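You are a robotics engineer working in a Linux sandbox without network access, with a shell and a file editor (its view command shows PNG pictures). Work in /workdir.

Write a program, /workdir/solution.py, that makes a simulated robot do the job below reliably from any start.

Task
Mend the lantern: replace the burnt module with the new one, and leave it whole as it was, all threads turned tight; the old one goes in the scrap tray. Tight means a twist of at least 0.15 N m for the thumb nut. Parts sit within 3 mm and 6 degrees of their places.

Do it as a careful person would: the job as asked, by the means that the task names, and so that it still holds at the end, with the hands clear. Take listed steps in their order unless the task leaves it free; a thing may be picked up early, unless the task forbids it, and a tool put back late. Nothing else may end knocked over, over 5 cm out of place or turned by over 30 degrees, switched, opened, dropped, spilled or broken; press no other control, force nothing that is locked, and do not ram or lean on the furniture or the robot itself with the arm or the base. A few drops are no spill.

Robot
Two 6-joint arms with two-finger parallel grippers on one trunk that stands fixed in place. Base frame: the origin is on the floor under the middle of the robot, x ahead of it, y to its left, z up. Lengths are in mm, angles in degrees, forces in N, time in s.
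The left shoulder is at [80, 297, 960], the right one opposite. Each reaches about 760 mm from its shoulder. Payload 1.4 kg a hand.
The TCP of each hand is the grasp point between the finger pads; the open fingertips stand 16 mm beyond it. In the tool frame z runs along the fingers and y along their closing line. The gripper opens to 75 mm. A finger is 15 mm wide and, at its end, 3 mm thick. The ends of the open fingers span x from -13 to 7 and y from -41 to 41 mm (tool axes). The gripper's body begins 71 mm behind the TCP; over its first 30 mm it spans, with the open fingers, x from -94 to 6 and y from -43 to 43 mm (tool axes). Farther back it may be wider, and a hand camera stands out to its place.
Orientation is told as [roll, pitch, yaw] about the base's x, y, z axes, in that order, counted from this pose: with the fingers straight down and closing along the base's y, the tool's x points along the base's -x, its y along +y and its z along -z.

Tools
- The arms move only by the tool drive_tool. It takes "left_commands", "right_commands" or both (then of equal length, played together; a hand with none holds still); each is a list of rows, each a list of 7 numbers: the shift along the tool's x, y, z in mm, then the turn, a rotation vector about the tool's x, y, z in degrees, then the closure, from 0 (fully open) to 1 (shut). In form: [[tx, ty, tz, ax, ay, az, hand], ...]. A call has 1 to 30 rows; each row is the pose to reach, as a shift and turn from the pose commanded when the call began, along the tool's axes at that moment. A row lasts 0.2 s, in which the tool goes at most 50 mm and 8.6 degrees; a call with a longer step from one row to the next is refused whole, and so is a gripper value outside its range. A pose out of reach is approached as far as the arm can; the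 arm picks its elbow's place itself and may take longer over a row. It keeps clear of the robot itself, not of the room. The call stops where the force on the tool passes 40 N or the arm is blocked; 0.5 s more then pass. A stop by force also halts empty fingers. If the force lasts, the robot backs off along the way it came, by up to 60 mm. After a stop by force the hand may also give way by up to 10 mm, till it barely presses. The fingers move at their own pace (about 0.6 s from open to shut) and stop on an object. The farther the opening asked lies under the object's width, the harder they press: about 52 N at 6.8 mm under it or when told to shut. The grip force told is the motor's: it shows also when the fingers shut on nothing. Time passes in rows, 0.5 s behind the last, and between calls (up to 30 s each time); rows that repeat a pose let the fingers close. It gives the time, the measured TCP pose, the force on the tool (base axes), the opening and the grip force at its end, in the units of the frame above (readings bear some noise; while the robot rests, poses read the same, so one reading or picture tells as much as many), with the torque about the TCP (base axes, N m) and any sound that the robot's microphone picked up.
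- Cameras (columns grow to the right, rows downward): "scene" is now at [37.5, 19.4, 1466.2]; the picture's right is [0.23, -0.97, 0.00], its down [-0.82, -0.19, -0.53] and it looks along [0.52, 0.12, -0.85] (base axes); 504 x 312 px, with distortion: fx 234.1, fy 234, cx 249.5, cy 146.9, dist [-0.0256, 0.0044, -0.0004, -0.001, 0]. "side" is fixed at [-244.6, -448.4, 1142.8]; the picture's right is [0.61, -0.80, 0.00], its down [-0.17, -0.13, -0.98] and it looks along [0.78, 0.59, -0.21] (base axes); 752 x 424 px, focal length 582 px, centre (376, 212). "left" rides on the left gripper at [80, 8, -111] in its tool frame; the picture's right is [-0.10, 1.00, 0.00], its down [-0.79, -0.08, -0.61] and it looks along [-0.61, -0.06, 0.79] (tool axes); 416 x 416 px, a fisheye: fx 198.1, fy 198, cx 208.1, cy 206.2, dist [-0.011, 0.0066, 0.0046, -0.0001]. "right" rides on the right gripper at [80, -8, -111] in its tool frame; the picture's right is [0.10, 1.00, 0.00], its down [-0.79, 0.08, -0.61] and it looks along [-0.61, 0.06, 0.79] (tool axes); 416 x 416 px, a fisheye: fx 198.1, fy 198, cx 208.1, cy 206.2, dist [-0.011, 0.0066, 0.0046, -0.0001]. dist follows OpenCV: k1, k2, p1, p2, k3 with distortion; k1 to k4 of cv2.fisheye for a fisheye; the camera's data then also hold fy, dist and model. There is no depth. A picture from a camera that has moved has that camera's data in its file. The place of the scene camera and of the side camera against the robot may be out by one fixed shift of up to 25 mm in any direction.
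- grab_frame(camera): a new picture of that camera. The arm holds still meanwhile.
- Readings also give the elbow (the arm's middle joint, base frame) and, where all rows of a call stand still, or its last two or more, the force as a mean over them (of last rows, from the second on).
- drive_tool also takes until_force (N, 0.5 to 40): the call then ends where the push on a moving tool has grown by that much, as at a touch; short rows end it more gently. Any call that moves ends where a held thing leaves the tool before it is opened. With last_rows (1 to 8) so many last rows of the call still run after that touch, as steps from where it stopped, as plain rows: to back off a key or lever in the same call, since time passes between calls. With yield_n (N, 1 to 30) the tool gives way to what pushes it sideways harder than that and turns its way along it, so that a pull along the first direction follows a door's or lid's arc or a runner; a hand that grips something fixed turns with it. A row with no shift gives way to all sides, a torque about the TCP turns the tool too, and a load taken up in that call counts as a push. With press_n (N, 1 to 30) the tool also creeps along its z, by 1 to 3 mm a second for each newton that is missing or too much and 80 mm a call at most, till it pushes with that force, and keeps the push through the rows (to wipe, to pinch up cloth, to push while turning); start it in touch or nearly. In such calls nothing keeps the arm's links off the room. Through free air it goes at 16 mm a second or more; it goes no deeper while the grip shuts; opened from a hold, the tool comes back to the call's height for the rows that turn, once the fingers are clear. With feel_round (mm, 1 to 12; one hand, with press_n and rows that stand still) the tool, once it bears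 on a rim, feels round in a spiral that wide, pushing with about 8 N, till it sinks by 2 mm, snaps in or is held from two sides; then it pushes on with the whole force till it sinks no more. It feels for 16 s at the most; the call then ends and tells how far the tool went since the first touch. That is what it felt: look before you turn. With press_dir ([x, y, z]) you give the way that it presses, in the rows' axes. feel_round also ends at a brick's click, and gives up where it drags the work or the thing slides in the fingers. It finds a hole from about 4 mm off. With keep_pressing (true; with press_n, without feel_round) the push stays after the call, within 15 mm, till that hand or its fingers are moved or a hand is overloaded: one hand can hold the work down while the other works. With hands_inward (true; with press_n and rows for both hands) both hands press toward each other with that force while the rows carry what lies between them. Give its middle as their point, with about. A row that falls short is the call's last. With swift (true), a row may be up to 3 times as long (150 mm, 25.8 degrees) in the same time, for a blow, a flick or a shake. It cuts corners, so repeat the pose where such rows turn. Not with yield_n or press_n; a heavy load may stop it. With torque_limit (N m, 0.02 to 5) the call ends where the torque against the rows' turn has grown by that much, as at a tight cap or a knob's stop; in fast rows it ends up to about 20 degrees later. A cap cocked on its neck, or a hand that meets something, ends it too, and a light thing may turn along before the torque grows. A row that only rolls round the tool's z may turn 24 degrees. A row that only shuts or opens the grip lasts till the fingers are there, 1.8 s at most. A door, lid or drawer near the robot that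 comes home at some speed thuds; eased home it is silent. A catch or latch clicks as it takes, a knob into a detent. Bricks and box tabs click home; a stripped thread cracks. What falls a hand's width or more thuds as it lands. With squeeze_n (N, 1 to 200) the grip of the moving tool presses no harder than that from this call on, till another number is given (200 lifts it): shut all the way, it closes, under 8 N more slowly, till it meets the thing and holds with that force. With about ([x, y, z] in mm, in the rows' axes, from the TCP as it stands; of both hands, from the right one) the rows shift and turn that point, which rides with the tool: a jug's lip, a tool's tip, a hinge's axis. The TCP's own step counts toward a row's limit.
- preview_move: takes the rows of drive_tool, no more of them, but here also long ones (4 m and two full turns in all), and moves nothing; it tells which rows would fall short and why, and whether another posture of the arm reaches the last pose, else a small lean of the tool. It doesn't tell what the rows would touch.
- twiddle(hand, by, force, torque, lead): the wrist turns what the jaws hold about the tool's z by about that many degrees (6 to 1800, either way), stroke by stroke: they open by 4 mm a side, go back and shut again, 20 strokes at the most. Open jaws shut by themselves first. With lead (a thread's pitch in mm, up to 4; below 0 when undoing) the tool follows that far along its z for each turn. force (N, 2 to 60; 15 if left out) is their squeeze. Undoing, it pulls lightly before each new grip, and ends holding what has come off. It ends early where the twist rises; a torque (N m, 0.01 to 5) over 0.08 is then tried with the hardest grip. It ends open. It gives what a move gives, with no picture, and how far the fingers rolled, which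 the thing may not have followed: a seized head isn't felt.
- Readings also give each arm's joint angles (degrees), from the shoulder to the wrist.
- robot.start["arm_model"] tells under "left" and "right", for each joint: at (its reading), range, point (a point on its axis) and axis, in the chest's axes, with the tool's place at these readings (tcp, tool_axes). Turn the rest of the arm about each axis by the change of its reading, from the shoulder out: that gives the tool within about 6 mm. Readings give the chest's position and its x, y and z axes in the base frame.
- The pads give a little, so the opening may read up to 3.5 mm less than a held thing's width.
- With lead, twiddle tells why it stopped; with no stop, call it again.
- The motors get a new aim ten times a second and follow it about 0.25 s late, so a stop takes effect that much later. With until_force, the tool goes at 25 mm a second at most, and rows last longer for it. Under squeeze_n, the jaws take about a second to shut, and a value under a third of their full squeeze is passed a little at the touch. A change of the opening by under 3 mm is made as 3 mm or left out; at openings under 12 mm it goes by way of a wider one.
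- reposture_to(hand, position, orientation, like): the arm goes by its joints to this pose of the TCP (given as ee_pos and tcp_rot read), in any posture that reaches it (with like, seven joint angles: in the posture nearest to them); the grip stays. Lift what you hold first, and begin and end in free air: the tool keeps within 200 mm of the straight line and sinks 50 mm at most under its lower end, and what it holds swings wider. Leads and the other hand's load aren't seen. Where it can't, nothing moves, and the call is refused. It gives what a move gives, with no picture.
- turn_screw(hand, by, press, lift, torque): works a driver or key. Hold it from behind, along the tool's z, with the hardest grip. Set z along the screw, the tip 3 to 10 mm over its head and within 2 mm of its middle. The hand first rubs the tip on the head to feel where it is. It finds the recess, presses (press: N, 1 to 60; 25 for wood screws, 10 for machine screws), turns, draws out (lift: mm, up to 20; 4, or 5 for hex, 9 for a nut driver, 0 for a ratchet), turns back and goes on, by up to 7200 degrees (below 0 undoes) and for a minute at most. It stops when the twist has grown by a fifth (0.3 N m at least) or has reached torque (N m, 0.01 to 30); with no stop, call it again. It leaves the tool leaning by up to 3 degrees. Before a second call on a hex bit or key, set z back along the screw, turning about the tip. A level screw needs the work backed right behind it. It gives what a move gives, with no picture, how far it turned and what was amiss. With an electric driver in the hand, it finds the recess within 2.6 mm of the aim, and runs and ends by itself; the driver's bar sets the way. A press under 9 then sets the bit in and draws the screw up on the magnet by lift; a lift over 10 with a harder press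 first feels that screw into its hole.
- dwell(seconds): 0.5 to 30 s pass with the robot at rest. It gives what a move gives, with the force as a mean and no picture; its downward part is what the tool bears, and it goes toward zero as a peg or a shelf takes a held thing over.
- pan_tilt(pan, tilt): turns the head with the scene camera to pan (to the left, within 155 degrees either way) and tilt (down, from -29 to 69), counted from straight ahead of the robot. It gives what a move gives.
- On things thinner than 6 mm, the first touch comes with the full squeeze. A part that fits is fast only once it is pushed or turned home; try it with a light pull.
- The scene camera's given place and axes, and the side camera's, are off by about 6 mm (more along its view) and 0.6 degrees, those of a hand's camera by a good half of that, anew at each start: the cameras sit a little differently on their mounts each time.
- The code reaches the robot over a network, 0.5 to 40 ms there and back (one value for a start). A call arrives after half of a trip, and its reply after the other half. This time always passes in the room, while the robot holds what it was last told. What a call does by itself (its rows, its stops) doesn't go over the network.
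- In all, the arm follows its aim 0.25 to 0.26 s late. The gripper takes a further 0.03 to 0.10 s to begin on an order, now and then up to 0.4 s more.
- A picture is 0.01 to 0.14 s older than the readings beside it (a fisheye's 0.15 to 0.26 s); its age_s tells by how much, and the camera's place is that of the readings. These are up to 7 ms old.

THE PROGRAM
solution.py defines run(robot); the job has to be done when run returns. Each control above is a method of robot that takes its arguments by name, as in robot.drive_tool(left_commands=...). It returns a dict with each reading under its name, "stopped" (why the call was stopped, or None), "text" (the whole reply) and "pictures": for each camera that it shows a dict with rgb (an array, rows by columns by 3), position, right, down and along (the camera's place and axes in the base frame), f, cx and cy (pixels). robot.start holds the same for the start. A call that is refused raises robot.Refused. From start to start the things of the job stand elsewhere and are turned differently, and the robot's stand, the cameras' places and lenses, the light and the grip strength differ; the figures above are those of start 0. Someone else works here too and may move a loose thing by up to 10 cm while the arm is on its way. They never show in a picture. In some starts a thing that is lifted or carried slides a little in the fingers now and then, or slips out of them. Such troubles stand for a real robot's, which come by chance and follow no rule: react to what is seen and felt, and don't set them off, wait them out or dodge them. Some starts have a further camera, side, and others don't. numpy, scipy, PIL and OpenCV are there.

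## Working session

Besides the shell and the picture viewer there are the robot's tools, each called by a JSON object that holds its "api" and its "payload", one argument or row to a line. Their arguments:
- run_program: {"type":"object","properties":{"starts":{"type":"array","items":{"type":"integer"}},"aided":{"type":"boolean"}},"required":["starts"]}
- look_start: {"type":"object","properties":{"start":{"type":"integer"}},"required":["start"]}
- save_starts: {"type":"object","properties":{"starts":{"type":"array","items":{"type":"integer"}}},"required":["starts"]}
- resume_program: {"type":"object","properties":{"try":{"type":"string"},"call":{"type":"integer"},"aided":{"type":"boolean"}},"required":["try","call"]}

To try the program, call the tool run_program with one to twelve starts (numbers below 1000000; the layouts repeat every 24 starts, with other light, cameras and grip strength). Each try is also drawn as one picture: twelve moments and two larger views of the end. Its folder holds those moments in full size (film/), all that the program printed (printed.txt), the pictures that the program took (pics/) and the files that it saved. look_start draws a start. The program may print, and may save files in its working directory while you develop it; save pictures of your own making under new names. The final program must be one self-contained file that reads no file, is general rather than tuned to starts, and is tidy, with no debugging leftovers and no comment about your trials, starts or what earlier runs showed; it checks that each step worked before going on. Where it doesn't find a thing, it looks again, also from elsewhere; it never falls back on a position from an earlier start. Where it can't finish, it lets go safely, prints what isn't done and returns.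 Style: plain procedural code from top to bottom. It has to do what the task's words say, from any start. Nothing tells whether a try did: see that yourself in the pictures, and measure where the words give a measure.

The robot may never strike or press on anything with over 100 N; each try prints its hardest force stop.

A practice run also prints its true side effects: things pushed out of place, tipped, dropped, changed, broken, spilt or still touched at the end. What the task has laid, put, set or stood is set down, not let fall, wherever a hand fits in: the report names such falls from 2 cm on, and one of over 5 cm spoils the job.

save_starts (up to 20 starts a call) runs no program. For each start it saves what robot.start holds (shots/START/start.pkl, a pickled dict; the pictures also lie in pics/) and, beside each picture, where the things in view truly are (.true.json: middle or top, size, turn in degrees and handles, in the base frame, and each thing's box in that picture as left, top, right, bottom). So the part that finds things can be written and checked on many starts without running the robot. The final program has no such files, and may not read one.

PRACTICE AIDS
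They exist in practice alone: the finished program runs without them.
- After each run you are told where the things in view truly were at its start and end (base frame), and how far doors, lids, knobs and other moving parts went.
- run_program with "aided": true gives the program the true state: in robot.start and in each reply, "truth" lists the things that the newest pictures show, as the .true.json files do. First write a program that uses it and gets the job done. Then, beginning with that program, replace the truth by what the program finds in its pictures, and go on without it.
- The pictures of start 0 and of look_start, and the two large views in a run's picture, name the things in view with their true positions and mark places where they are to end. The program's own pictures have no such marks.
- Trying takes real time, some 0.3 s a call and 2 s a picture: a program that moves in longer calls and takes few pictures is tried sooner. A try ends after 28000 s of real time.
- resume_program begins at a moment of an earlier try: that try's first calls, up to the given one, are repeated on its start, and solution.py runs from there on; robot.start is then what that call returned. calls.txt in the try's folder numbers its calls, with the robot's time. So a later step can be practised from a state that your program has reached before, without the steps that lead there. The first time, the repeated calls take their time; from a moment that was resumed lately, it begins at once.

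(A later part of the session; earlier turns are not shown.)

```bash
cd /workdir; cat src/c_cam.py src/d_see.py
```

```text
# ---------------------------------------------------------------- pictures

def camera_place(raw):
    return pose(raw["position"], squared(np.column_stack([raw["right"], raw["down"], raw["along"]])))


def develop(raw):
    """A picture with its lens, and maps that tell how far each pixel is of a colour."""
    rgb = cv2.GaussianBlur(raw["rgb"].astype(np.float32), (0, 0), 0.6)
    pic = Box(rgb=rgb, raw=raw["rgb"], focal=np.array([raw["f"], raw.get("fy", raw["f"])]), centre=np.array([raw["cx"], raw["cy"]]),
              lens=np.array(raw.get("dist", np.zeros(5))), fisheye=raw.get("model") == "fisheye",
              place=camera_place(raw))
    r, g, b = np.moveaxis(rgb, 2, 0)
    total = r + g + b + 12
    pic.green = ramp((g - r) / total, 0.04, 0.10)
    warm = ramp((r - g) / total, 0.07, 0.15) * ramp(total, 90, 130)
    pic.orange = warm * ramp((g - b) / total, 0.03, 0.08)
    pic.red = ramp((r - g) / total, 0.15, 0.25) * ramp((g - b) / total, 0.08, 0.04)
    pic.level = np.median(g[pic.green > 0.9]) if (pic.green > 0.9).any() else 130.0
    pic.dark = ramp(np.maximum(r, g) / pic.level, 0.85, 0.65) * (1 - pic.green) * (1 - warm)
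    pic.coloured = np.maximum(pic.green, warm)
    pic.grey = (1 - pic.coloured) * (1 - pic.dark)
    pic.not_grey = 1 - pic.grey
    pic.pale = ramp(rgb.min(2) / pic.level, 0.58, 1.3)
    pic.yellow = (np.minimum(r, g) - b) / total
    lines = cv2.morphologyEx(rgb.min(2) / pic.level, cv2.MORPH_TOPHAT, np.ones((7, 7), np.uint8))
    pic.glass = cv2.dilate(ramp(lines, 0.06, 0.25), np.ones((3, 3), np.uint8))
    pic.hidden = np.zeros_like(total)
    pic.not_pale, pic.not_orange, pic.not_green = 1 - pic.pale, 1 - pic.orange, 1 - pic.green
    return pic


def project(pic, points):
    """Pixels of points in the camera's frame."""
    x, y, z, k = points[..., 0], points[..., 1], points[..., 2], pic.lens
    if pic.fisheye:
        radius = np.hypot(x, y) + 1e-9
        angle = np.arctan2(radius, z)
        s = angle * angle
        scale = angle * (1 + s * (k[0] + s * (k[1] + s * (k[2] + s * k[3])))) / radius
        u, v = x * scale, y * scale
    else:
        x, y = x / np.maximum(z, 1), y / np.maximum(z, 1)
        s = np.minimum(x * x + y * y, 4)
        scale = 1 + s * (k[0] + s * (k[1] + s * k[4]))
        u = x * scale + 2 * k[2] * x * y + k[3] * (s + 2 * x * x)
        v = y * scale + k[2] * (s + 2 * y * y) + 2 * k[3] * x * y
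    return np.stack([u, v], -1) * pic.focal + pic.centre


def sample(image, pixels):
    grid = np.atleast_2d(pixels).astype(np.float32)
    grid = grid[None] if grid.ndim == 2 else grid
    values = cv2.remap(image, grid[..., 0], grid[..., 1], cv2.INTER_LINEAR, borderMode=cv2.BORDER_CONSTANT)
    return values[0] if np.ndim(pixels) < 3 else values


def paint(pic, pixels, grow=0):
    mask = np.zeros(pic.rgb.shape[:2], np.uint8)
    polygon = [np.round(np.clip(pixels, -2000, 2000) * 8).astype(np.int32)]
    cv2.fillPoly(mask, polygon, 1, shift=3)
    if grow:
        cv2.polylines(mask, polygon, True, 1, 2 * grow, shift=3)
    return mask.astype(np.float32)


def outline(pic, T, solid):
    """Points along the silhouette of a convex solid, their pixels and their outward normals."""
    points = put(T, solid)
    ahead = points.mean(0) / np.linalg.norm(points.mean(0))
    across = np.cross([0, 1, 0], ahead)
    across /= np.linalg.norm(across)
    flat = np.column_stack([points @ across, points @ np.cross(ahead, across)]) / np.maximum(points @ ahead, 1)[:, None]
    hull = cv2.convexHull((flat * 1000).astype(np.float32), returnPoints=False)[:, 0]
    hull = np.r_[hull, hull[0]]
    length = np.r_[0, np.cumsum(np.linalg.norm(np.diff(project(pic, points[hull]), axis=0), axis=1) + 1e-6)]
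    marks = np.linspace(0, length[-1], int(np.clip(length[-1] / 2.5, 24, 300)), endpoint=False)
    rim = np.column_stack([np.interp(marks, length, solid[hull, i]) for i in range(3)])
    pixels = project(pic, put(T, rim))
    return rim, pixels, normals_of(np.roll(pixels, -1, 0) - np.roll(pixels, 1, 0))


def normals_of(tangents):
    return np.column_stack([tangents[:, 1], -tangents[:, 0]]) / (np.linalg.norm(tangents, axis=1)[:, None] + 1e-9)


def find_edges(pic, pixels, normals, inside, outside, reach):
    """Along each normal, the place where the one colour gives way to the other, and its trust."""
    along = np.arange(-reach - 3, reach + 3.01, 0.5)
    grid = pixels[:, None] + along[None, :, None] * normals[:, None]
    colour, count = sample(pic.rgb, grid), len(along) - 12
    match = sample(inside, grid)[:, 1:1 + count] * sample(outside, grid)[:, 11:11 + count]
    slope = np.linalg.norm(colour[:, 8:8 + count] - colour[:, 4:4 + count], axis=2)
    best = (match * slope / (1 + (along[6:-6] / (reach + 1)) ** 2)).argmax(1)
    each = np.arange(len(pixels))
    window = colour[each[:, None], best[:, None] + np.arange(13)]
    beyond = window[:, 10:].mean(1)
    contrast = window[:, :3].mean(1) - beyond
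    share = np.einsum("ijk,ik->ij", window - beyond[:, None], contrast) / ((contrast ** 2).sum(1)[:, None] + 1e-6)
    fine = 0.5 * (share[:, 3:10].sum(1) - 3.5)
    trust = match[each, best] * ramp(np.linalg.norm(contrast, axis=1), 15, 40) * (np.abs(fine) < 1.2)
    return pixels + (along[6 + best] + fine)[:, None] * normals, trust


def find_ridges(pic, pixels, normals, reach):
    """Along each normal, the middle of a thin pale line, and its trust."""
    along = np.arange(-reach - 4, reach + 4.01, 0.5)
    shade = sample(pic.rgb.min(2) / pic.level, pixels[:, None] + along[None, :, None] * normals[:, None])
    core = (shade[:, 6:-10] + shade[:, 8:-8] + shade[:, 10:-6]) / 3
    height = core - np.maximum(shade[:, :-16], shade[:, 16:])
    best = (height / (1 + (along[8:-8] / (reach + 1)) ** 2)).argmax(1)
    each = np.arange(len(pixels))
    window = shade[each[:, None], best[:, None] + np.arange(17)]
    window = np.maximum(window - window[:, 8:9] + 0.6 * np.abs(height[each, best])[:, None], 0)[:, 2:-2]
    fine = 0.5 * (window @ np.arange(-6, 7)) / (window.sum(1) + 1e-6)
    return pixels + (along[8 + best] + fine)[:, None] * normals, ramp(height[each, best], 0.06, 0.2)


def fit_edges(pic, place_of, measure, spread, reaches):
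    """Fits the numbers x so that the model at place_of(x) lies on the picture's edges.

    measure(T, reach) gives model points, edge pixels, normals and trust; spread is the covariance of x before the fit.
    """
    x, prior = np.zeros(len(spread)), np.linalg.inv(spread)
    for reach in reaches:
        points, edges, normals, trust = measure(place_of(x), reach)

        def misses(values):
            return ((project(pic, put(place_of(values), points)) - edges) * normals).sum(1)

        slopes = np.column_stack([(misses(x + 0.01 * unit) - misses(x - 0.01 * unit)) / 0.02 for unit in np.eye(len(x))])
        for width in (reach, reach / 3, reach / 4):
            miss = misses(x)
            weight = 2 * trust / (1 + (miss / width) ** 2)
            normal = slopes.T @ (slopes * weight[:, None]) + prior
            x = x - np.linalg.solve(normal, slopes.T @ (weight * miss) + prior @ x)
    miss = misses(x)
    return Box(x=x, T=place_of(x), support=float((trust * (np.abs(miss) < 0.8)).sum()), count=len(miss),
               rms=float(np.sqrt((weight * miss ** 2).sum() / (weight.sum() + 1e-9))), spread=np.linalg.inv(normal))


def solid_edges(pic, T, faces, reach):
    """Edges of solids given as (points, colour inside, colour outside), the nearer ones last."""
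    cover, found = pic.hidden, []
    for solid, inside, outside in reversed(faces):
        rim, pixels, normals = outline(pic, T, solid)
        shown = sample(cover, pixels) < 0.5
        if inside == "glass":
            edges, trust = find_ridges(pic, pixels, normals, reach)
        else:
            edges, trust = find_edges(pic, pixels, normals, getattr(pic, inside), getattr(pic, outside), reach)
            cover = np.maximum(cover, paint(pic, pixels, 2))
        found.append((rim, edges, normals, trust * shown))
    return [np.concatenate(column) for column in zip(*found)]


def finger_edge(width):
    """Points along both fingers' outlines in the tool's frame, and the way the outline runs there."""
    counts = [10, 8, 4, 2, 2, 10, 14, 5]
    points = np.vstack([a + np.outer((np.arange(n) + 0.5) / n, b - a) for a, b, n in zip(FINGER, FINGER[1:], counts)])
    ways = np.repeat(np.diff(FINGER, axis=0), counts, 0)
    points, mirror = points + [0, width / 2, 0], np.array([1, -1, 1])
    return np.vstack([points, points * mirror]), np.vstack([ways, -ways * mirror])


def finger_mask(pic, arm, width):
    """Where the gripper hides the room in its own camera."""
    seen = inv(arm.mount)
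    mask = paint(pic, project(pic, put(seen, GRIPPER_EDGE)), 2)
    for side in (1, -1):
        rim = np.vstack([[-70, 0, -50], FINGER, [5, 30, -70], [5, 0, -75]]) + [0, width / 2, 0]
        mask = np.maximum(mask, paint(pic, project(pic, put(seen, rim * [1, side, 1])), 2))
    return mask


def look(job, arm):
    """A picture from the hand's camera, with the tool's pose as far as it is known."""
    reply = job.robot.grab_frame(camera=arm.side)
    pic = develop(reply["pictures"][arm.side])
    pic.tool, pic.width = true_pose(job, arm), opening(job, arm)
    if pic.width > 70 and arm.mounted < 85:
        fit = fit_mount(arm, pic)
        say('  MOUNT', arm.side, fit.x, fit.support, fit.rms)  #dbg
        if fit.support > max(arm.mounted, 50):
            arm.mount, arm.mounted = inv(fit.T), fit.support
    pic.place = pic.tool @ arm.mount
    pic.hidden = finger_mask(pic, arm, pic.width)
    keep(job, arm, reply, pic)  #dbg
    return pic


def fit_mount(arm, pic):
    """Finds how the camera sits on the hand from the outline of the open fingers."""
    points, ways = finger_edge(pic.width)
    nominal = arm.mount[:3, :3]
    place = np.array([80, 8 if arm.side == "left" else -8, -111.3])

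    def measure(T, reach):
        pixels = project(pic, put(T, points))
        normals = normals_of(project(pic, put(T, points + 0.01 * ways)) - pixels)
        edges, trust = find_edges(pic, pixels, normals, pic.dark, pic.coloured, reach)
        return points, edges, normals, trust

    return fit_edges(pic, lambda x: inv(pose(place + x[:3], turn(x[3:]) @ nominal)), measure,
                     np.diag([4, 4, 4, 0.3, 0.3, 0.3]) ** 2, (14, 9, 6, 4, 3, 2))


# ---------------------------------------------------------------- the things
# Each thing's frame stands at the middle of its foot.

BASE = [(prism([(7.3, 62.2, 36.25, 24.8), (43.4, 62.2, 36.25, 24.8), (46, 60.4, 34.4, 23)]), "orange", "green")]
SEAT = [(lathe([(46, 24.8), (50.4, 24.8), (52, 23.3)]), "dark", "orange")]
ROD_TIPS = [(lathe([(117.5, 2.5), (128, 2.5)], (x, 0)), "pale", "coloured") for x in RODS]
HOOD = [(prism([(8.3, 61.2, 29.25, 22.5), (11.1, 61.2, 29.25, 22.5)]), "orange", "green")]
NUT = [(lathe([(5, 12.1), (15, 12.1)]), "dark", "coloured")]
GLOBE = [(lathe([(0.5, 27.7)]), "glass", "green"), (lathe([(64, 27.7)]), "glass", "green")]
REFLECTOR = [(lathe([(8, 23.3), (16, 9)]), "pale", "not_pale")]
MODULE = [(lathe([(0, 20), (11, 20)]), "grey", "not_grey"), (lathe([(30, 7), (40, 7)]), "grey", "not_grey")]
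BURNT = [(lathe([(0, 20), (11, 20)]), "not_green", "green")]
TRAY = [(prism([(1, 59, 49, 8), (26, 60, 50, 8)]), "red", "green")]


def placed(faces, T):
    return [(put(T, solid), inside, outside) for solid, inside, outside in faces]


def make_thing(name, faces, size, enough, grip=0, across=0, wide=FULL_OPENING, seat=(0, 0), entry=0):
    """size: half length, half width, height. enough: edge points that show it. grip: the TCP's height over its foot.

    across: the opening that holds it. wide: the opening that passes it. seat: x and z of its place in the lantern.
    entry: the height in the lantern at which it meets what guides it.
    """
    return Box(name=name, faces=faces, size=size, enough=enough, grip=grip, across=across, wide=wide, entry=entry,
               seat=pose([seat[0], 0, seat[1]]), round=size[0] == size[1], pose=None, held=None, seen_by=None,
               fitted=seat[1] > 0, undone=0.0, tight=True)


def make_things(job):
    job.lantern = make_thing("lantern", [], (62, 36, 135), 45, 126, 57.3)
    job.tray = make_thing("scrap tray", TRAY, (66, 56, 26), 30)
    job.nuts = [make_thing("thumb nut", NUT, (12, 12, 15), 16, 20, 22, 44, (x, THREAD_FOOT), 128) for x in RODS]
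    job.hood = make_thing("hood", HOOD, (61, 29, 31), 50, 22, 57.3, 75, (0, 104), 121.5)
    job.globe = make_thing("globe", GLOBE, (28.5, 28.5, 64), 35, 54, 56, 75, (0, 46), 74)
    job.reflector = make_thing("reflector", REFLECTOR, (23, 23, 16), 25, 18, 45, 62, (0, 63), 92)
    job.burnt = make_thing("burnt module", BURNT, (20, 20, 40), 20, 34, 13, 36, (0, 52), 60)
    job.module = make_thing("new module", MODULE, (20, 20, 40), 22, 34, 13, 36, (0, 52), 60)
    job.module.fitted = False
    job.things = [job.lantern, job.tray, *job.nuts, job.hood, job.globe, job.reflector, job.burnt, job.module]
    dress_lantern(job)


def dress_lantern(job):
    """Sets the lantern's model to the parts that are on it."""
    faces = list(BASE)
    if job.hood.fitted:
        faces += placed(HOOD, job.hood.seat)
    elif not job.reflector.fitted:
        faces += SEAT
    for nut, tip in zip(job.nuts, ROD_TIPS):
        faces += placed(NUT, nut.seat) if nut.fitted else [tip]
    job.lantern.faces = faces


# ---------------------------------------------------------------- finding things

def likeness(pic, thing, T, shifts):
    """How well the picture shows the thing, from 0 to 1, at each of some small shifts from T."""
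    camera, nearer, score, total = inv(pic.place), [], 0, 0
    for solid, inside, _ in reversed(thing.faces):
        rim, pixels, normals = outline(pic, camera @ T, solid)
        weight, few = len(rim), slice(None, None, len(rim) // 30 + 1)
        shown = [all(cv2.pointPolygonTest(other, pixel, True) < -2 for other in nearer) for pixel in pixels[few].tolist()]
        nearer.append(pixels.astype(np.float32))
        rim, normals, colour = rim[few][shown], normals[few][shown], getattr(pic, inside)
        if len(rim):
            pixels, within = (project(pic, put(camera, put(T, points) + shifts[:, None]))
                              for points in (rim, 0.75 * rim + 0.25 * solid.mean(0)))
            depth, height = (0, 5) if inside == "glass" else (1.7, 2.2)
            match = sample(colour, pixels - depth * normals) * (1 - sample(pic.hidden, pixels))
            match *= sample(pic.green if thing.round else 1 - colour, pixels + height * normals)
            filled = 1 if inside == "glass" else sample(colour, within).mean(1)
            score, total = score + weight * np.mean(shown) * match.mean(1) * filled, total + weight * np.mean(shown)
    return score / total


def search(pic, thing, around, within, count=4):
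    """The poses on the bench, near a place, at which the picture best shows the thing."""
    camera, found = inv(pic.place), []
    step = 2.0 * np.linalg.norm(put(camera, [*around, BENCH])) / pic.focal[0]
    marks = np.arange(-50 + step / 2, 50 + step / 2, step)
    shifts = np.array([(x, y, 0) for x in marks for y in marks])
    tiles = np.arange(-round(within / 100), round(within / 100) + 1) * 100
    for tile in (around + np.array([x, y]) for x in tiles for y in tiles):
        if put(camera, [*tile, BENCH])[2] > 50:
            for yaw in [0] if thing.round else range(0, 180, 10):
                score = likeness(pic, thing, upright(*tile, BENCH, yaw), shifts)
                found.append((score.max(), upright(*(tile + shifts[score.argmax(), :2]), BENCH, yaw)))
    best = []
    for score, T in sorted(found, key=lambda item: -item[0]):
        if score > 0.1 and len(best) < count and all(apart(T, other) > 1.5 * thing.size[1] + 10 for _, other in best):
            best.append((score, T))
    return best


def apart(A, B):
    return float(np.linalg.norm(A[:2, 3] - B[:2, 3]))


def sight(job, arm, thing, pic=None, stray=0.5, reaches=(12, 7, 4, 2.5)):
    """Looks at a thing that stands on the bench, and corrects its place and the arm's joint offsets together.

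    stray tells how far (mm, degrees) it may have moved since the last look.
    """
    pic = pic or look(job, arm)
    spread = arm.spread.copy()
    spread[:6, :6] += np.diag(0.04 ** 2 + 0.25 ** 2 * np.minimum(arm.travel / 15, 1))
    if arm.watched is not thing or thing.seen_by is not arm:
        spread[6:], spread[:, 6:], stray = 0, 0, max(stray, 5)
    spread[6:, 6:] += np.eye(3) * stray ** 2
    q = true_joints(job, arm)

    def place_of(x):
        return inv(forward(arm, q + x[:6]) @ arm.mount) @ thing.pose @ upright(x[6], x[7], 0, x[8])

    fit = fit_edges(pic, place_of, lambda T, reach: solid_edges(pic, T, thing.faces, reach), spread, reaches)
    seen(job, arm, thing, pic, fit)  #dbg
    if fit.support < thing.enough * (0.5 if arm.load else 1):
        return False
    arm.offset, arm.spread, arm.travel, arm.watched = arm.offset + fit.x[:6], fit.spread, np.zeros(6), thing
    turned = stripe_turn(pic, fit.T) + fit.x[8] if thing is job.module else 0 if thing.round else fit.x[8]
    thing.pose, thing.seen_by = thing.pose @ upright(fit.x[6], fit.x[7], 0, turned), arm
    return True


def sight_held(job, arm, pic, slip=0.5, reaches=(6, 4, 2.5)):
    """Finds how the load sits between the fingers; slip is how far (mm, degrees) it may have shifted."""
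    part, from_camera = arm.load, inv(arm.mount)
    fit = fit_edges(pic, lambda x: from_camera @ pose(x[:3], turn(x[3:])) @ part.held,
                    lambda T, reach: solid_edges(pic, T, part.faces, reach),
                    np.diag([slip, 0.4, slip, 0.3, slip, 0.4]) ** 2, reaches)
    seen_held(job, arm, part, pic, fit)  #dbg
    if fit.support >= part.enough / 2 and (part is not job.globe or np.linalg.norm(fit.x[:3]) > GLASS_DOUBT):
        part.held = arm.mount @ fit.T
    for solid, inside, _ in part.faces:
        if inside != "glass":
            pic.hidden = np.maximum(pic.hidden, paint(pic, outline(pic, from_camera @ part.held, solid)[1], 2))
    return fit.support >= part.enough / 2


def candidates(job, pic, thing, around, within):
    """The likely poses of a thing in a picture, best first, leaving out places where other things stand."""
    found = [(score, T) for score, T in search(pic, thing, around, within, 8) if score > 0.22
             and all(beside(other, T[:3, 3]) > 0 for other in standing(job, [thing]))]
    say('  SEARCH', thing.name, [(round(float(score), 2), T[:2, 3].round(), round(yellowness(pic, T), 2)) for score, T in found])  #dbg
    if thing is job.module:
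        found = [(score, T) for score, T in found if yellowness(pic, T) > 0.05]
    return [T for _, T in found[:3]]


def yellowness(pic, T):
    """How yellow the picture is where a new module at T would show its strips."""
    points = put(inv(pic.place) @ T, [(x, y, z) for x in (-6, 0, 6) for y in (-6, 0, 6) for z in (18, 24, 30)])
    return float(np.percentile(sample(pic.yellow * pic.not_green * pic.not_orange, project(pic, points)), 85))


def spot(job, arm, thing, stray=0.5):
    """Sights a thing, and seeks it round about if it is not where it was thought to be."""
    pic, last = look(job, arm), thing.pose
    if stray < 10 and sight(job, arm, thing, pic, stray):
        return True
    for T in candidates(job, pic, thing, last[:2, 3], 100):
        turned = 0 if thing.round else wrap(yaw_of(T) - yaw_of(last), 180)
        thing.pose, thing.seen_by = upright(*T[:3, 3], yaw_of(last) + turned), None
        if sight(job, arm, thing, pic, 20):
            return True
    thing.pose = last
    return False


def stripe_turn(pic, T):
    """By how much the module at T is turned, up to quarter turns: its pin holes lie under the gaps between its strips."""
    offsets = np.radians(np.arange(-54, 55, 3.0))
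    angles = offsets + np.radians(bearing(inv(T)[:3, 3]))
    points = np.array([np.column_stack([7 * np.cos(angles), 7 * np.sin(angles), np.full(len(angles), z)]) for z in range(16, 31, 2)])
    yellow = sample(pic.yellow, project(pic, put(T, points))).mean(0)
    waves = np.column_stack([np.cos(4 * angles), np.sin(4 * angles), np.ones(len(angles)), offsets ** 2])
    return bearing(-np.linalg.lstsq(waves, yellow, rcond=None)[0]) / 4


def plan_view(pic, image, z=BENCH):
    """A picture's map of the level z: one cell for each point of GRID."""
    points = put(inv(pic.place), np.dstack([GRID, np.full(GRID.shape[:2], z)]))
    pixels = project(pic, points)
    pixels[points[..., 2] < 0.3 * np.linalg.norm(points, axis=2)] = -10
    return sample(image, pixels)
```

```bash
cd /workdir; cat src/e_plan.py
```

```text
# ---------------------------------------------------------------- keeping clear

def rim_points(thing):
    """Points round a thing's foot."""
    a, b, _ = thing.size
    return prism([(0, a, b, 0.8 * b)])[::3]


def hand_points(width, load=None):
    """Points on the outside of the hand and its load, in the tool's frame."""
    side = np.vstack([FINGER_HULL + [0, width / 2, 0], HAND_HULL])
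    return np.vstack([side, side * [1, -1, 1]] + ([put(load.held, rim_points(load))] if load else []))


def standing(job, skip=()):
    return [thing for thing in job.things if thing.pose is not None and thing.held is None and not thing.fitted
            and not any(thing is other for other in skip)]


def beside(thing, points):
    """How far points lie outside a thing, seen from above."""
    a, b, _ = thing.size
    corner = b if thing.round else 20
    beyond = np.abs(put(inv(thing.pose), points)[..., :2]) - [a - corner, b - corner]
    return np.linalg.norm(np.maximum(beyond, 0), axis=-1) - corner


def on_map(chart, points):
    return sample(chart, ((points[..., :2] - GRID[0, 0]) / CELL)[..., ::-1])


def clearance(job, points, skip=()):
    """How near sets of points come to the things on the bench and to the plate that bears the arms."""
    gap = np.maximum(CLUTTER_RANGE - on_map(job.clutter, points), points[..., 2] - BENCH - CLUTTER_HEIGHT)
    gap = np.minimum(gap, np.maximum(points[..., 0] - PLATE_FRONT, points[..., 2] - PLATE_TOP))
    for thing in standing(job, skip):
        gap = np.minimum(gap, np.maximum(beside(thing, points), points[..., 2] - BENCH - thing.size[2]))
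    return gap.min(-1)


def travel(job, arm, goal, width=None):
    """Takes the hand to a pose, no higher over the things on the way than it has to be."""
    start = true_pose(job, arm)
    path = [start] + line(arm, start, goal, 16)
    hull = hand_points(max(opening(job, arm), width or 0), arm.load)
    points, own = np.array([put(T, hull) for T in path]), np.array([T[2, 3] for T in path])
    need = np.zeros(len(path))
    for thing in standing(job):
        under = (BENCH + thing.size[2] + 10 - points[..., 2]) * (beside(thing, points) < 22)
        need = np.maximum(need, (under.max(1) > 0) * (own + under.max(1)))
    need = np.max([np.r_[need[1:], 0], need, np.r_[0, need[:-1]]], 0)
    level = np.maximum(own, np.minimum(np.maximum.accumulate(need), np.maximum.accumulate(need[::-1])[::-1]))
    poses = [raised(T, lift) for T, lift in zip(path, level - own)]
    last = poses[0]
    rows = [last] * 2 if level[0] > own[0] + 2 else []
    for T, after in zip(poses[1:], poses[2:] + [None]):
        if after is None or np.linalg.norm(after[:3, 3] - last[:3, 3]) > 40 or np.linalg.norm(turn_of((inv(last) @ after)[:3, :3])) > 8.4:
            rows.append(T)
            last = T
    rows += ([last] * 2 + line(arm, last, goal, 20) if level[-1] > own[-1] + 2 else []) + [goal]
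    whole = follow(job, arm, rows, width)
    check_load(job, arm)
    if not whole:
        raise Trouble("the arm was stopped on its way")


def holds(job, arm):
    return abs(opening(job, arm) - arm.load.across) < 3.5


def check_load(job, arm):
    if arm.load and not holds(job, arm):
        raise Slipped(f"the {arm.load.name} slipped out of the fingers")


def rest(job, arm):
    """Draws an arm back to its side, out of the work and out of the head's view."""
    way = 50 * np.sign(arm.points[0, 1])
    if not arm.resting:
        travel(job, arm, tool_pose(round_shoulder(arm, way, 240, 1020), way))
    arm.resting = True


def other_arm(job, arm):
    return job.arms[arm is job.arms[0]]


# ---------------------------------------------------------------- choosing grips and places

def grip_on(part, yaw=0.0, lean=0.0):
    """The tool's pose in a part's frame. A leaning tool takes the lantern's hood with its fingertips at the middle."""
    grip = tool_pose([0, 0, part.grip], yaw, lean)
    return grip if part.round else pose([0, 0, -12]) @ grip @ pose([0, 0, -12])


def within_reach(arm, T, headway=HEADWAY):
    return reaches(arm, T) and reaches(arm, raised(T, headway))


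def shortfall(gap, wanted):
    return np.maximum(wanted - gap, 0)


def best_grip(job, arm, part, lean=0.0, step=20):
    """The grip on a standing part that keeps the hand clearest and the wrist straightest, or None."""
    grips = [grip_on(part, yaw, lean) for yaw in range(0, 360, step if part.round else 180)]
    gaps = clearance(job, np.array([put(part.pose @ grip, hand_points(part.wide)) for grip in grips]), [part])
    rolls = np.array([abs(roll_of(arm, part.pose @ grip)) for grip in grips])
    for i in np.argsort(rolls + 8 * shortfall(gaps, 25)):
        if rolls[i] < 112 and within_reach(arm, part.pose @ grips[i]):
            return grips[i]
    return None


def roomy_cells(job, arm, near, far, room):
    cells = GRID[::5, ::5].reshape(-1, 2)
    radius = radius_of(arm, cells)
    return cells[(radius > near) & (radius < far) & (on_map(job.room, cells) > room)]


def free_place(job, arm, part, grip, taker=None, lean=0.0):
    """A free place on the bench for a part held by this grip, which the taker reaches again at this lean."""
    taker, hand, options = taker or arm, put(grip, hand_points(part.wide)), []
    cells = roomy_cells(job, arm, 235, 640, part.size[1] + 15)
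    for roll in (0, 35, -35, 70, -70):
        places = [upright(*cell, BENCH, outward(arm, cell) + roll - tool_yaw(grip)) for cell in cells]
        rims, hands = (np.array([put(T, points) for T in places]) for points in (rim_points(part), hand))
        gap, clear, room = clearance(job, rims, [part]), clearance(job, hands, [part]), on_map(job.room, rims).min(1)
        cost = (np.linalg.norm(cells - job.lantern.pose[:2, 3], axis=1) + 0.4 * abs(roll)
                + 4 * (shortfall(gap, 55) + shortfall(clear, 30) + shortfall(room, 45))
                + shortfall(400, radius_of(arm, cells)) + shortfall(400, radius_of(taker, cells)))
        options += [(cost[i], T) for i, T in enumerate(places) if min(gap[i], clear[i], room[i]) > 12]
    for _, T in sorted(options, key=lambda option: option[0])[:300]:
        again = tool_pose(T[:3, 3] + [0, 0, part.grip], outward(taker, T[:3, 3]), lean)
        if within_reach(arm, T @ grip, 80) and within_reach(taker, again, 80):
            return T
    raise Trouble(f"there is no free place for the {part.name}")


def tray_place(job, arm, grip):
    """A place in the scrap tray that the arm reaches with this grip, or None."""
    way, radius = outward(arm, job.tray.pose[:3, 3]), radius_of(arm, job.tray.pose[:3, 3])
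    for short in (0, 12):
        T = upright(*round_shoulder(arm, way, radius - short, BENCH + TRAY_FLOOR), way - tool_yaw(grip))
        if within_reach(arm, T @ grip):
            return T
    return None


def holding_grip(arm, T):
    """The grip on the nearer end of the hood, in the frame of a lantern at T."""
    end = np.sign(put(inv(T), arm.points[0])[0])
    return tool_pose([35 * end, 0, 110], 90 + 90 * end, HOLDING_LEAN)


def holding_path(arm, T):
    """The tool's poses on its way to hold a lantern at T."""
    grip = holding_grip(arm, T)
    return [T @ pose([out * np.sign(grip[0, 3]), 0, up]) @ grip for out, up in ((55, 75), (50, 8), (0, 0))]


def can_hold(job, T, room=20):
    path = holding_path(job.helper, T)
    hands = np.array([put(step, hand_points(FULL_OPENING)) for step in path])
    return clearance(job, hands, [job.lantern]).min() > room and reaches(job.helper, path[-1], 15 + room)


def carrying_grip(job, start, goal):
    """The arm and the grip with which the lantern can go from one pose to another, or None."""
    for lean in (0, 10, -10, 20, -20, 30):
        for arm in (job.worker, job.helper):
            for grip in (grip_on(job.lantern, yaw, lean) for yaw in (0, 180)):
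                if all(abs(roll_of(arm, T @ grip)) < 114 and within_reach(arm, T @ grip) for T in (start, goal)):
                    return arm, grip
    return None


def work_place(job):
    """Shares out the arms, and finds a pose for the lantern at which one works freely and the other can hold it."""
    for arm in sorted(job.arms, key=lambda arm: -len(roomy_cells(job, arm, 240, 440, 40))):
        job.worker, job.helper = arm, other_arm(job, arm)
        cells = roomy_cells(job, arm, 280, 390, 70)
        gaps = np.min([beside(thing, np.c_[cells, 0 * cells[:, 0]]) for thing in standing(job, [job.lantern])], 0)
        cost = (0.25 * np.linalg.norm(cells - job.lantern.pose[:2, 3], axis=1) + np.abs(radius_of(arm, cells) - 335)
                + 2 * shortfall(on_map(job.room, cells), 100) + 2 * shortfall(gaps, 135)
                + shortfall(580, radius_of(job.helper, cells)))
        for i in np.argsort(cost):
            for slant in (90, 80, 100, 72, 108) if gaps[i] > 90 else ():
                turned = wrap(outward(arm, cells[i]) + slant - yaw_of(job.lantern.pose), 180)
                T = upright(*cells[i], BENCH, yaw_of(job.lantern.pose) + turned)
                if can_hold(job, T) and carrying_grip(job, job.lantern.pose, T):
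                    return T
    raise Trouble("there is no place to work on the lantern")


# ---------------------------------------------------------------- surveying the bench

def overview(job, pan):
    for arm in job.arms:
        rest(job, arm)
    job.reading = job.robot.pan_tilt(pan=pan, tilt=57)
    reply = job.robot.grab_frame(camera="scene")
    count_call()  #dbg
    pic = develop(reply["pictures"]["scene"])
    pic.place = pose(job.head_shift) @ pic.place
    keep(job, None, reply, pic)  #dbg
    return pic


def views(job):
    """Pictures of the whole bench: from the head, then from each hand."""
    for pan in (5, 35, -25):
        yield overview(job, pan)
    for arm in job.arms:
        rest(job, other_arm(job, arm))
        for way in np.array([25, -15, -55]) * np.sign(arm.points[0, 1]):
            travel(job, arm, tool_pose(round_shoulder(arm, way, 370, 960), way))
            yield look(job, arm)


def inspect(job, arm, thing):
    """Looks at a thing from close by; False if it is nowhere near the place where it was thought to be."""
    rest(job, other_arm(job, arm))
    way, radius = outward(arm, thing.pose[:3, 3]), radius_of(arm, thing.pose[:3, 3])
    for lean, short in ((0, 0), (15, 15), (30, 30), (40, 60), (40, 120), (40, 180)):
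        T = tool_pose(round_shoulder(arm, way, max(radius - short, 240), BENCH + thing.size[2] + 70), way, lean)
        if reaches(arm, T):
            travel(job, arm, T, FULL_OPENING)
            return spot(job, arm, thing, 25)
    return False


def nearer_arm(job, thing):
    return min(job.arms, key=lambda arm: radius_of(arm, thing.pose[:3, 3]))


def locate(job, thing, pictures):
    """Finds a thing anywhere on the bench, and makes sure of it by a close look; returns its pose in the picture."""
    last = thing.pose
    for pic in pictures:
        for T in candidates(job, pic, thing, np.array([500, 50]), 400):
            turned = 0 if last is None else 180 * round(wrap(yaw_of(last) - yaw_of(T)) / 180)
            thing.pose = T @ upright(0, 0, 0, turned)
            if inspect(job, nearer_arm(job, thing), thing):
                return T
        thing.pose = last
    raise Trouble(f"the {thing.name} was not found")


def chart_bench(job, pic):
    """Maps how much bare bench lies round each point, and how near it is to things that are not part of the job."""
    bare = pic.green
    for thing in standing(job):
        a, b, height = thing.size
        hull = prism([(z, a, b, 0.6 * b) for z in (0, height)])
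        bare = np.maximum(bare, paint(pic, outline(pic, inv(pic.place) @ thing.pose, hull)[1], 3))
    bare = cv2.medianBlur((plan_view(pic, bare) > 0.5).astype(np.uint8), 3)
    bare[[0, -1]], bare[:, [0, -1]] = 0, 0
    job.room = CELL * cv2.distanceTransform(bare, cv2.DIST_L2, 5)
    harmless = bare | (np.cumsum(bare, 0) == 0)
    job.clutter = shortfall(CELL * cv2.distanceTransform(harmless, cv2.DIST_L2, 5), CLUTTER_RANGE)


def survey(job):
    """Finds the lantern, the tray and the new module, and the free part of the bench."""
    for arm in job.arms:
        place = true_pose(job, arm)[:3, 3]
        way = outward(arm, place)
        move(job, arm, tool_pose(round_shoulder(arm, way, min(radius_of(arm, place), 370), max(place[2], 950)), way))
    pic = overview(job, 5)
    seen_at = locate(job, job.lantern, chain([pic], views(job)))
    if apart(job.lantern.pose, seen_at) < 50:
        job.head_shift = (job.lantern.pose - seen_at)[:3, 3]
        pic.place = pose(job.head_shift) @ pic.place
    for thing in (job.tray, job.module):
        locate(job, thing, chain([pic], views(job)))
    chart_bench(job, overview(job, 5))
```

```bash
cd /workdir; cat src/f_handle.py
```

```text
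# ---------------------------------------------------------------- taking and setting down

def miss_of(job, arm, goal):
    return apart(true_pose(job, arm), goal)


def near(A, B, distance=20, angle=10):
    return apart(A, B) < distance and abs(wrap(yaw_of(A) - yaw_of(B))) < angle


def close_on(job, arm, part, place):
    """Shuts the fingers on a part that stands at a place; False if they do not find it there."""
    set_grip(job, arm, part.across - (SQUEEZE if part is not job.lantern else 2 * SQUEEZE))
    if abs(opening(job, arm) - part.across) > 3.5:
        return False
    part.held, arm.load = inv(true_pose(job, arm)) @ place, part
    part.held[1, 3], part.fitted = 0, False
    dress_lantern(job)
    return True


def let_go(job, arm, width):
    set_grip(job, arm, width)
    if arm.load:
        arm.load.held, arm.load, arm.weight = None, None, 0.0


def rise(job, arm, height, step=20):
    move(job, arm, raised(true_pose(job, arm), height), step=step)
    check_load(job, arm)


def rise_to(job, arm, height, step=20):
    rise(job, arm, max(BENCH + height - true_pose(job, arm)[2, 3], 0), step)


def reach_for(job, arm, guide, grip, over):
    """Lowers the open fingers round a part, steered by the sight of the guide; grip is the tool's pose in its frame."""
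    for height, tolerance in ((over, 3.0), (0, 1.5)):
        for _ in range(3):
            before = guide.pose
            lower(job, arm, raised(guide.pose @ grip, height))
            blocked = (true_pose(job, arm) - raised(guide.pose @ grip, height))[2, 3] > 8
            if blocked or not sight(job, arm, guide) or not near(before, guide.pose):
                return False
            if miss_of(job, arm, guide.pose @ grip) < tolerance:
                break
    return miss_of(job, arm, guide.pose @ grip) < 4


def in_sight(job, arm, thing, stray=3):
    """Looks at a thing again and finds it anew if need be; False if it is no longer where it was."""
    before = thing.pose
    if spot(job, arm, thing, stray):
        return near(before, thing.pose)
    if arm.load:
        raise Trouble(f"the {thing.name} is out of sight")
    locate(job, thing, views(job))
    return False


def grasp(job, arm, part, grip, guide=None):
    """Takes hold of a part on the bench, or on its guide, the lantern; False if the grip has to be chosen anew."""
    seat, guide = (part.seat, guide) if guide else (np.eye(4), part)
    grip, over = seat @ grip, part.size[2] + 24 - part.grip
    rest(job, other_arm(job, arm))
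    travel(job, arm, raised(guide.pose @ grip, max(over, guide.size[2] - grip[2, 3]) + 27), part.wide)
    if in_sight(job, arm, guide):
        if reach_for(job, arm, guide, grip, over) and close_on(job, arm, part, guide.pose @ seat):
            return True
        let_go(job, arm, part.wide)
        rise_to(job, arm, guide.size[2] + 27)
    return False


def lift(job, arm, height):
    """Lifts the load gently till its foot is at this height, and looks how it sits in the fingers."""
    rise(job, arm, 12, 4)
    rise_to(job, arm, height + arm.load.grip, 15)
    if not sight_held(job, arm, look(job, arm), 1.5):
        raise Slipped(f"the {arm.load.name} is not seen between the fingers")


def pick_up(job, arm, part, lean=0.0, step=20):
    """Takes a part from the bench; False if this arm does not reach it."""
    for _ in range(6):
        grip = best_grip(job, arm, part, lean, step)
        if grip is None:
            return False
        if grasp(job, arm, part, grip):
            lift(job, arm, 20)
            return True
    raise Trouble(f"the {part.name} could not be picked up")


def set_down(job, arm, T):
    """Stands the load at T, lets go and lifts the hand clear."""
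    part = arm.load
    travel(job, arm, raised(T @ inv(part.held), 14))
    move(job, arm, raised(T @ inv(part.held), -3), step=5)
    if arm.weight:
        follow(job, arm, [raised(T @ inv(part.held), -3)] * 4, weight=0)
    check_load(job, arm)
    place = true_pose(job, arm) @ part.held
    part.pose, part.seen_by = upright(*place[:2, 3], T[2, 3], yaw_of(place)), None
    let_go(job, arm, part.wide)
    rise_to(job, arm, part.size[2] + 40)


def park(job, arm, taker=None, lean=0.0):
    """Stands the load on a free part of the bench, within the taker's reach at this lean."""
    part = arm.load
    set_down(job, arm, free_place(job, arm, part, inv(part.held), taker, lean))
    in_sight(job, arm, part)


def fetch(job, part, lean=0.0, step=20):
    """Gets a part into the worker's hand, by way of a nearer place if it stands too far off."""
    for _ in range(3):
        if pick_up(job, job.worker, part, lean, step):
            return
        for arm, slant in bearers(job):
            if pick_up(job, arm, part, slant):
                park(job, arm, job.worker, lean)
                break
    raise Trouble(f"the {part.name} is out of reach")


def bearers(job):
    return [(arm, lean) for lean in (0, 20, 30, 40) for arm in (job.worker, job.helper)]


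def carry_lantern(job, choose_place):
    """Carries the lantern by its hood, just clear of the bench."""
    for _ in range(5):
        goal = choose_place(job)
        way = carrying_grip(job, job.lantern.pose, goal)
        if way and grasp(job, way[0], job.lantern, way[1]):
            job.home = job.lantern.pose if job.home is None else job.home
            follow(job, way[0], [true_pose(job, way[0])] * 4, weight=LANTERN_WEIGHT)
            rise(job, way[0], 14, 5)
            set_down(job, way[0], goal)
            in_sight(job, way[0], job.lantern)
            if near(job.lantern.pose, goal, 25):
                return
    raise Trouble("the lantern could not be moved")


# ---------------------------------------------------------------- taking out and putting in

def handiest(job, grips):
    """Of some poses of the tool in the lantern's frame, the index of the one that rolls the wrist least."""
    return int(np.argmin([abs(roll_of(job.worker, job.lantern.pose @ grip)) for grip in grips]))


def take_out(job, part, lean=0.0):
    """Lifts a part out of the lantern, with the fingers clear of the rods."""
    for _ in range(4):
        grips = [grip_on(part, yaw, lean) for yaw in (0, 180)]
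        if grasp(job, job.worker, part, grips[handiest(job, grips)], job.lantern):
            return lift(job, job.worker, OVER_RODS)
    raise Trouble(f"the {part.name} could not be taken out")


def watch(job, arm, stray=0.5, slip=0.2):
    """The pose of the load in the lantern's frame, from one picture of both."""
    check_load(job, arm)
    pic = look(job, arm)
    sight_held(job, arm, pic, slip)
    if not sight(job, arm, job.lantern, pic, stray) and not spot(job, arm, job.lantern, 10):
        raise Trouble("the lantern is out of sight")
    T = inv(job.lantern.pose) @ true_pose(job, arm) @ arm.load.held
    say('     PART in L', T[:3, 3].round(2), 'yaw', yaw_of(T), 'tilt', T[:2, 2] * 57.3); now(job, *NAMES[arm.load.name])  #dbg
    return T


def load_at(job, arm, height, yaw, aim=(0, 0, 0)):
    """The tool's pose with the load at a height over its place in the lantern."""
    return job.lantern.pose @ upright(arm.load.seat[0, 3] + aim[0], aim[1], height, yaw + aim[2]) @ inv(arm.load.held)


def wiggle(job, arm, T, radius, twist):
    """Circles round a pose, turning to and fro."""
    phases = np.radians(np.arange(1, 17) * 45.0)
    sizes = np.minimum(np.arange(1, 17) / 6, 1)
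    path = [pose(T[:3, 3] + size * radius * np.array([np.cos(phase), np.sin(phase), 0]),
                 turn([0, 0, size * twist * np.sin(2 * phase)]) @ T[:3, :3]) for phase, size in zip(phases, sizes)]
    follow(job, arm, path + [T, T])


def jitter_of(job, dip):
    """The shift and turn from the aim at which a dip is tried, as the sight may be a little out."""
    keyed = job.worker.load is job.module
    radius = min(dip * (0.1 * (dip > 3) if keyed else 0.3 * (dip > 1)), 1.5)
    return np.array([radius * np.cos(2.4 * dip), radius * np.sin(2.4 * dip), keyed * TRIAL_TURNS[dip % len(TRIAL_TURNS)]])


def fit_in(job, arm, yaw, dips):
    """Lowers the load into its place, correcting by sight after each miss; True once it is down."""
    part, aim = arm.load, np.zeros(3)
    home = part.seat[2, 3]
    lower(job, arm, load_at(job, arm, part.entry + 6, yaw))
    watch(job, arm)
    for dip in dips:
        jitter = jitter_of(job, dip)
        lower(job, arm, load_at(job, arm, part.entry + 1, yaw, aim + jitter), 5)
        T = watch(job, arm)
        if T[2, 3] < part.entry - 2.5:
            move(job, arm, load_at(job, arm, home - 2, yaw, aim + jitter), step=4)
            T = watch(job, arm)
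            if T[2, 3] > home + SEATED and part not in job.nuts:
                say('WIGGLE')  #dbg
                wiggle(job, arm, load_at(job, arm, T[2, 3] - 6, yaw + jitter[2]), 3, 2)
                T = watch(job, arm)
            if T[2, 3] < home + SEATED or part in job.nuts:
                return True
        aim = np.clip(aim + 0.7 * (jitter - [*(T - part.seat)[:2, 3], wrap(yaw_of(T) - yaw)]), -3, 3)
    return False


def put_in(job, yaws):
    """Brings the load to its place in the lantern, trying these turns of it one after the other."""
    arm = job.worker
    travel(job, arm, load_at(job, arm, OVER_RODS, yaws[0], (0, 0 if arm.load.round else 70, 0)))
    watch(job, arm, 3, 1.5)
    for dips in (range(4), range(4, 9), range(9, 13), range(13, 18)):
        for yaw in yaws:
            move(job, arm, load_at(job, arm, min(arm.load.entry + 25, OVER_RODS), yaw), step=15)
            watch(job, arm, 0.5, 1)
            if fit_in(job, arm, yaw, dips):
                return
            rise(job, arm, 15, 8)
    raise Trouble(f"the {arm.load.name} did not go in")


def leave_fitted(job):
    part = job.worker.load
    let_go(job, job.worker, part.wide)
    part.fitted = True
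    dress_lantern(job)


def refit(job, part):
    """Fits a part from the bench. The module's pins go in at every second one of the gaps between its strips."""
    keyed = part is job.module
    if part.fitted:
        return
    fetch(job, part, MODULE_LEAN if keyed else 0, 90 if keyed else 180)
    grip, yaws = inv(part.held), []
    for yaw in (0, 90) if keyed else (0,):
        grips = [upright(0, 0, 0, yaw + half) @ grip for half in (0, 180)]
        as_it_was = not keyed and abs(roll_of(job.worker, job.lantern.pose @ grips[0])) < 112
        yaws.append(yaw + (0 if as_it_was else 180 * handiest(job, grips)))
    put_in(job, yaws)
    leave_fitted(job)
    rise_to(job, job.worker, 165)
    in_sight(job, job.worker, job.lantern)


def scrap(job):
    """Stands the burnt module in the tray, by way of a place on the bench if the tray is beyond this grip's reach."""
    part = job.burnt
    for _ in range(6):
        arm = next((arm for arm in job.arms if arm.load), None)
        place = arm and tray_place(job, arm, inv(part.held))
        if place is not None:
            travel(job, arm, raised(place @ inv(part.held), 45))
            if in_sight(job, arm, job.tray, 5) and tray_place(job, arm, inv(part.held)) is not None:
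                set_down(job, arm, tray_place(job, arm, inv(part.held)))
                if in_tray(job, arm):
                    return
                locate(job, part, views(job))
            continue
        ways = [(taker, lean) for taker, lean in bearers(job) if tray_place(job, taker, grip_on(part, 0, lean)) is not None]
        if not ways:
            break
        if arm:
            park(job, arm, *ways[0])
        if not pick_up(job, ways[0][0], part, ways[0][1]):
            fetch(job, part)
    raise Trouble("the burnt module could not be put into the tray")


def in_tray(job, arm):
    """Whether the hand's camera shows something on the tray's red floor where the burnt module was stood."""
    pic = look(job, arm)
    disc = put(inv(pic.place) @ job.burnt.pose, lathe([(11, 12)]))
    say('  INTRAY', beside(job.tray, job.burnt.pose[:3, 3]), sample(pic.red, project(pic, disc)).mean())  #dbg
    job.scrapped = beside(job.tray, job.burnt.pose[:3, 3]) < -10 and sample(pic.red, project(pic, disc)).mean() < 0.6
    return job.scrapped
```

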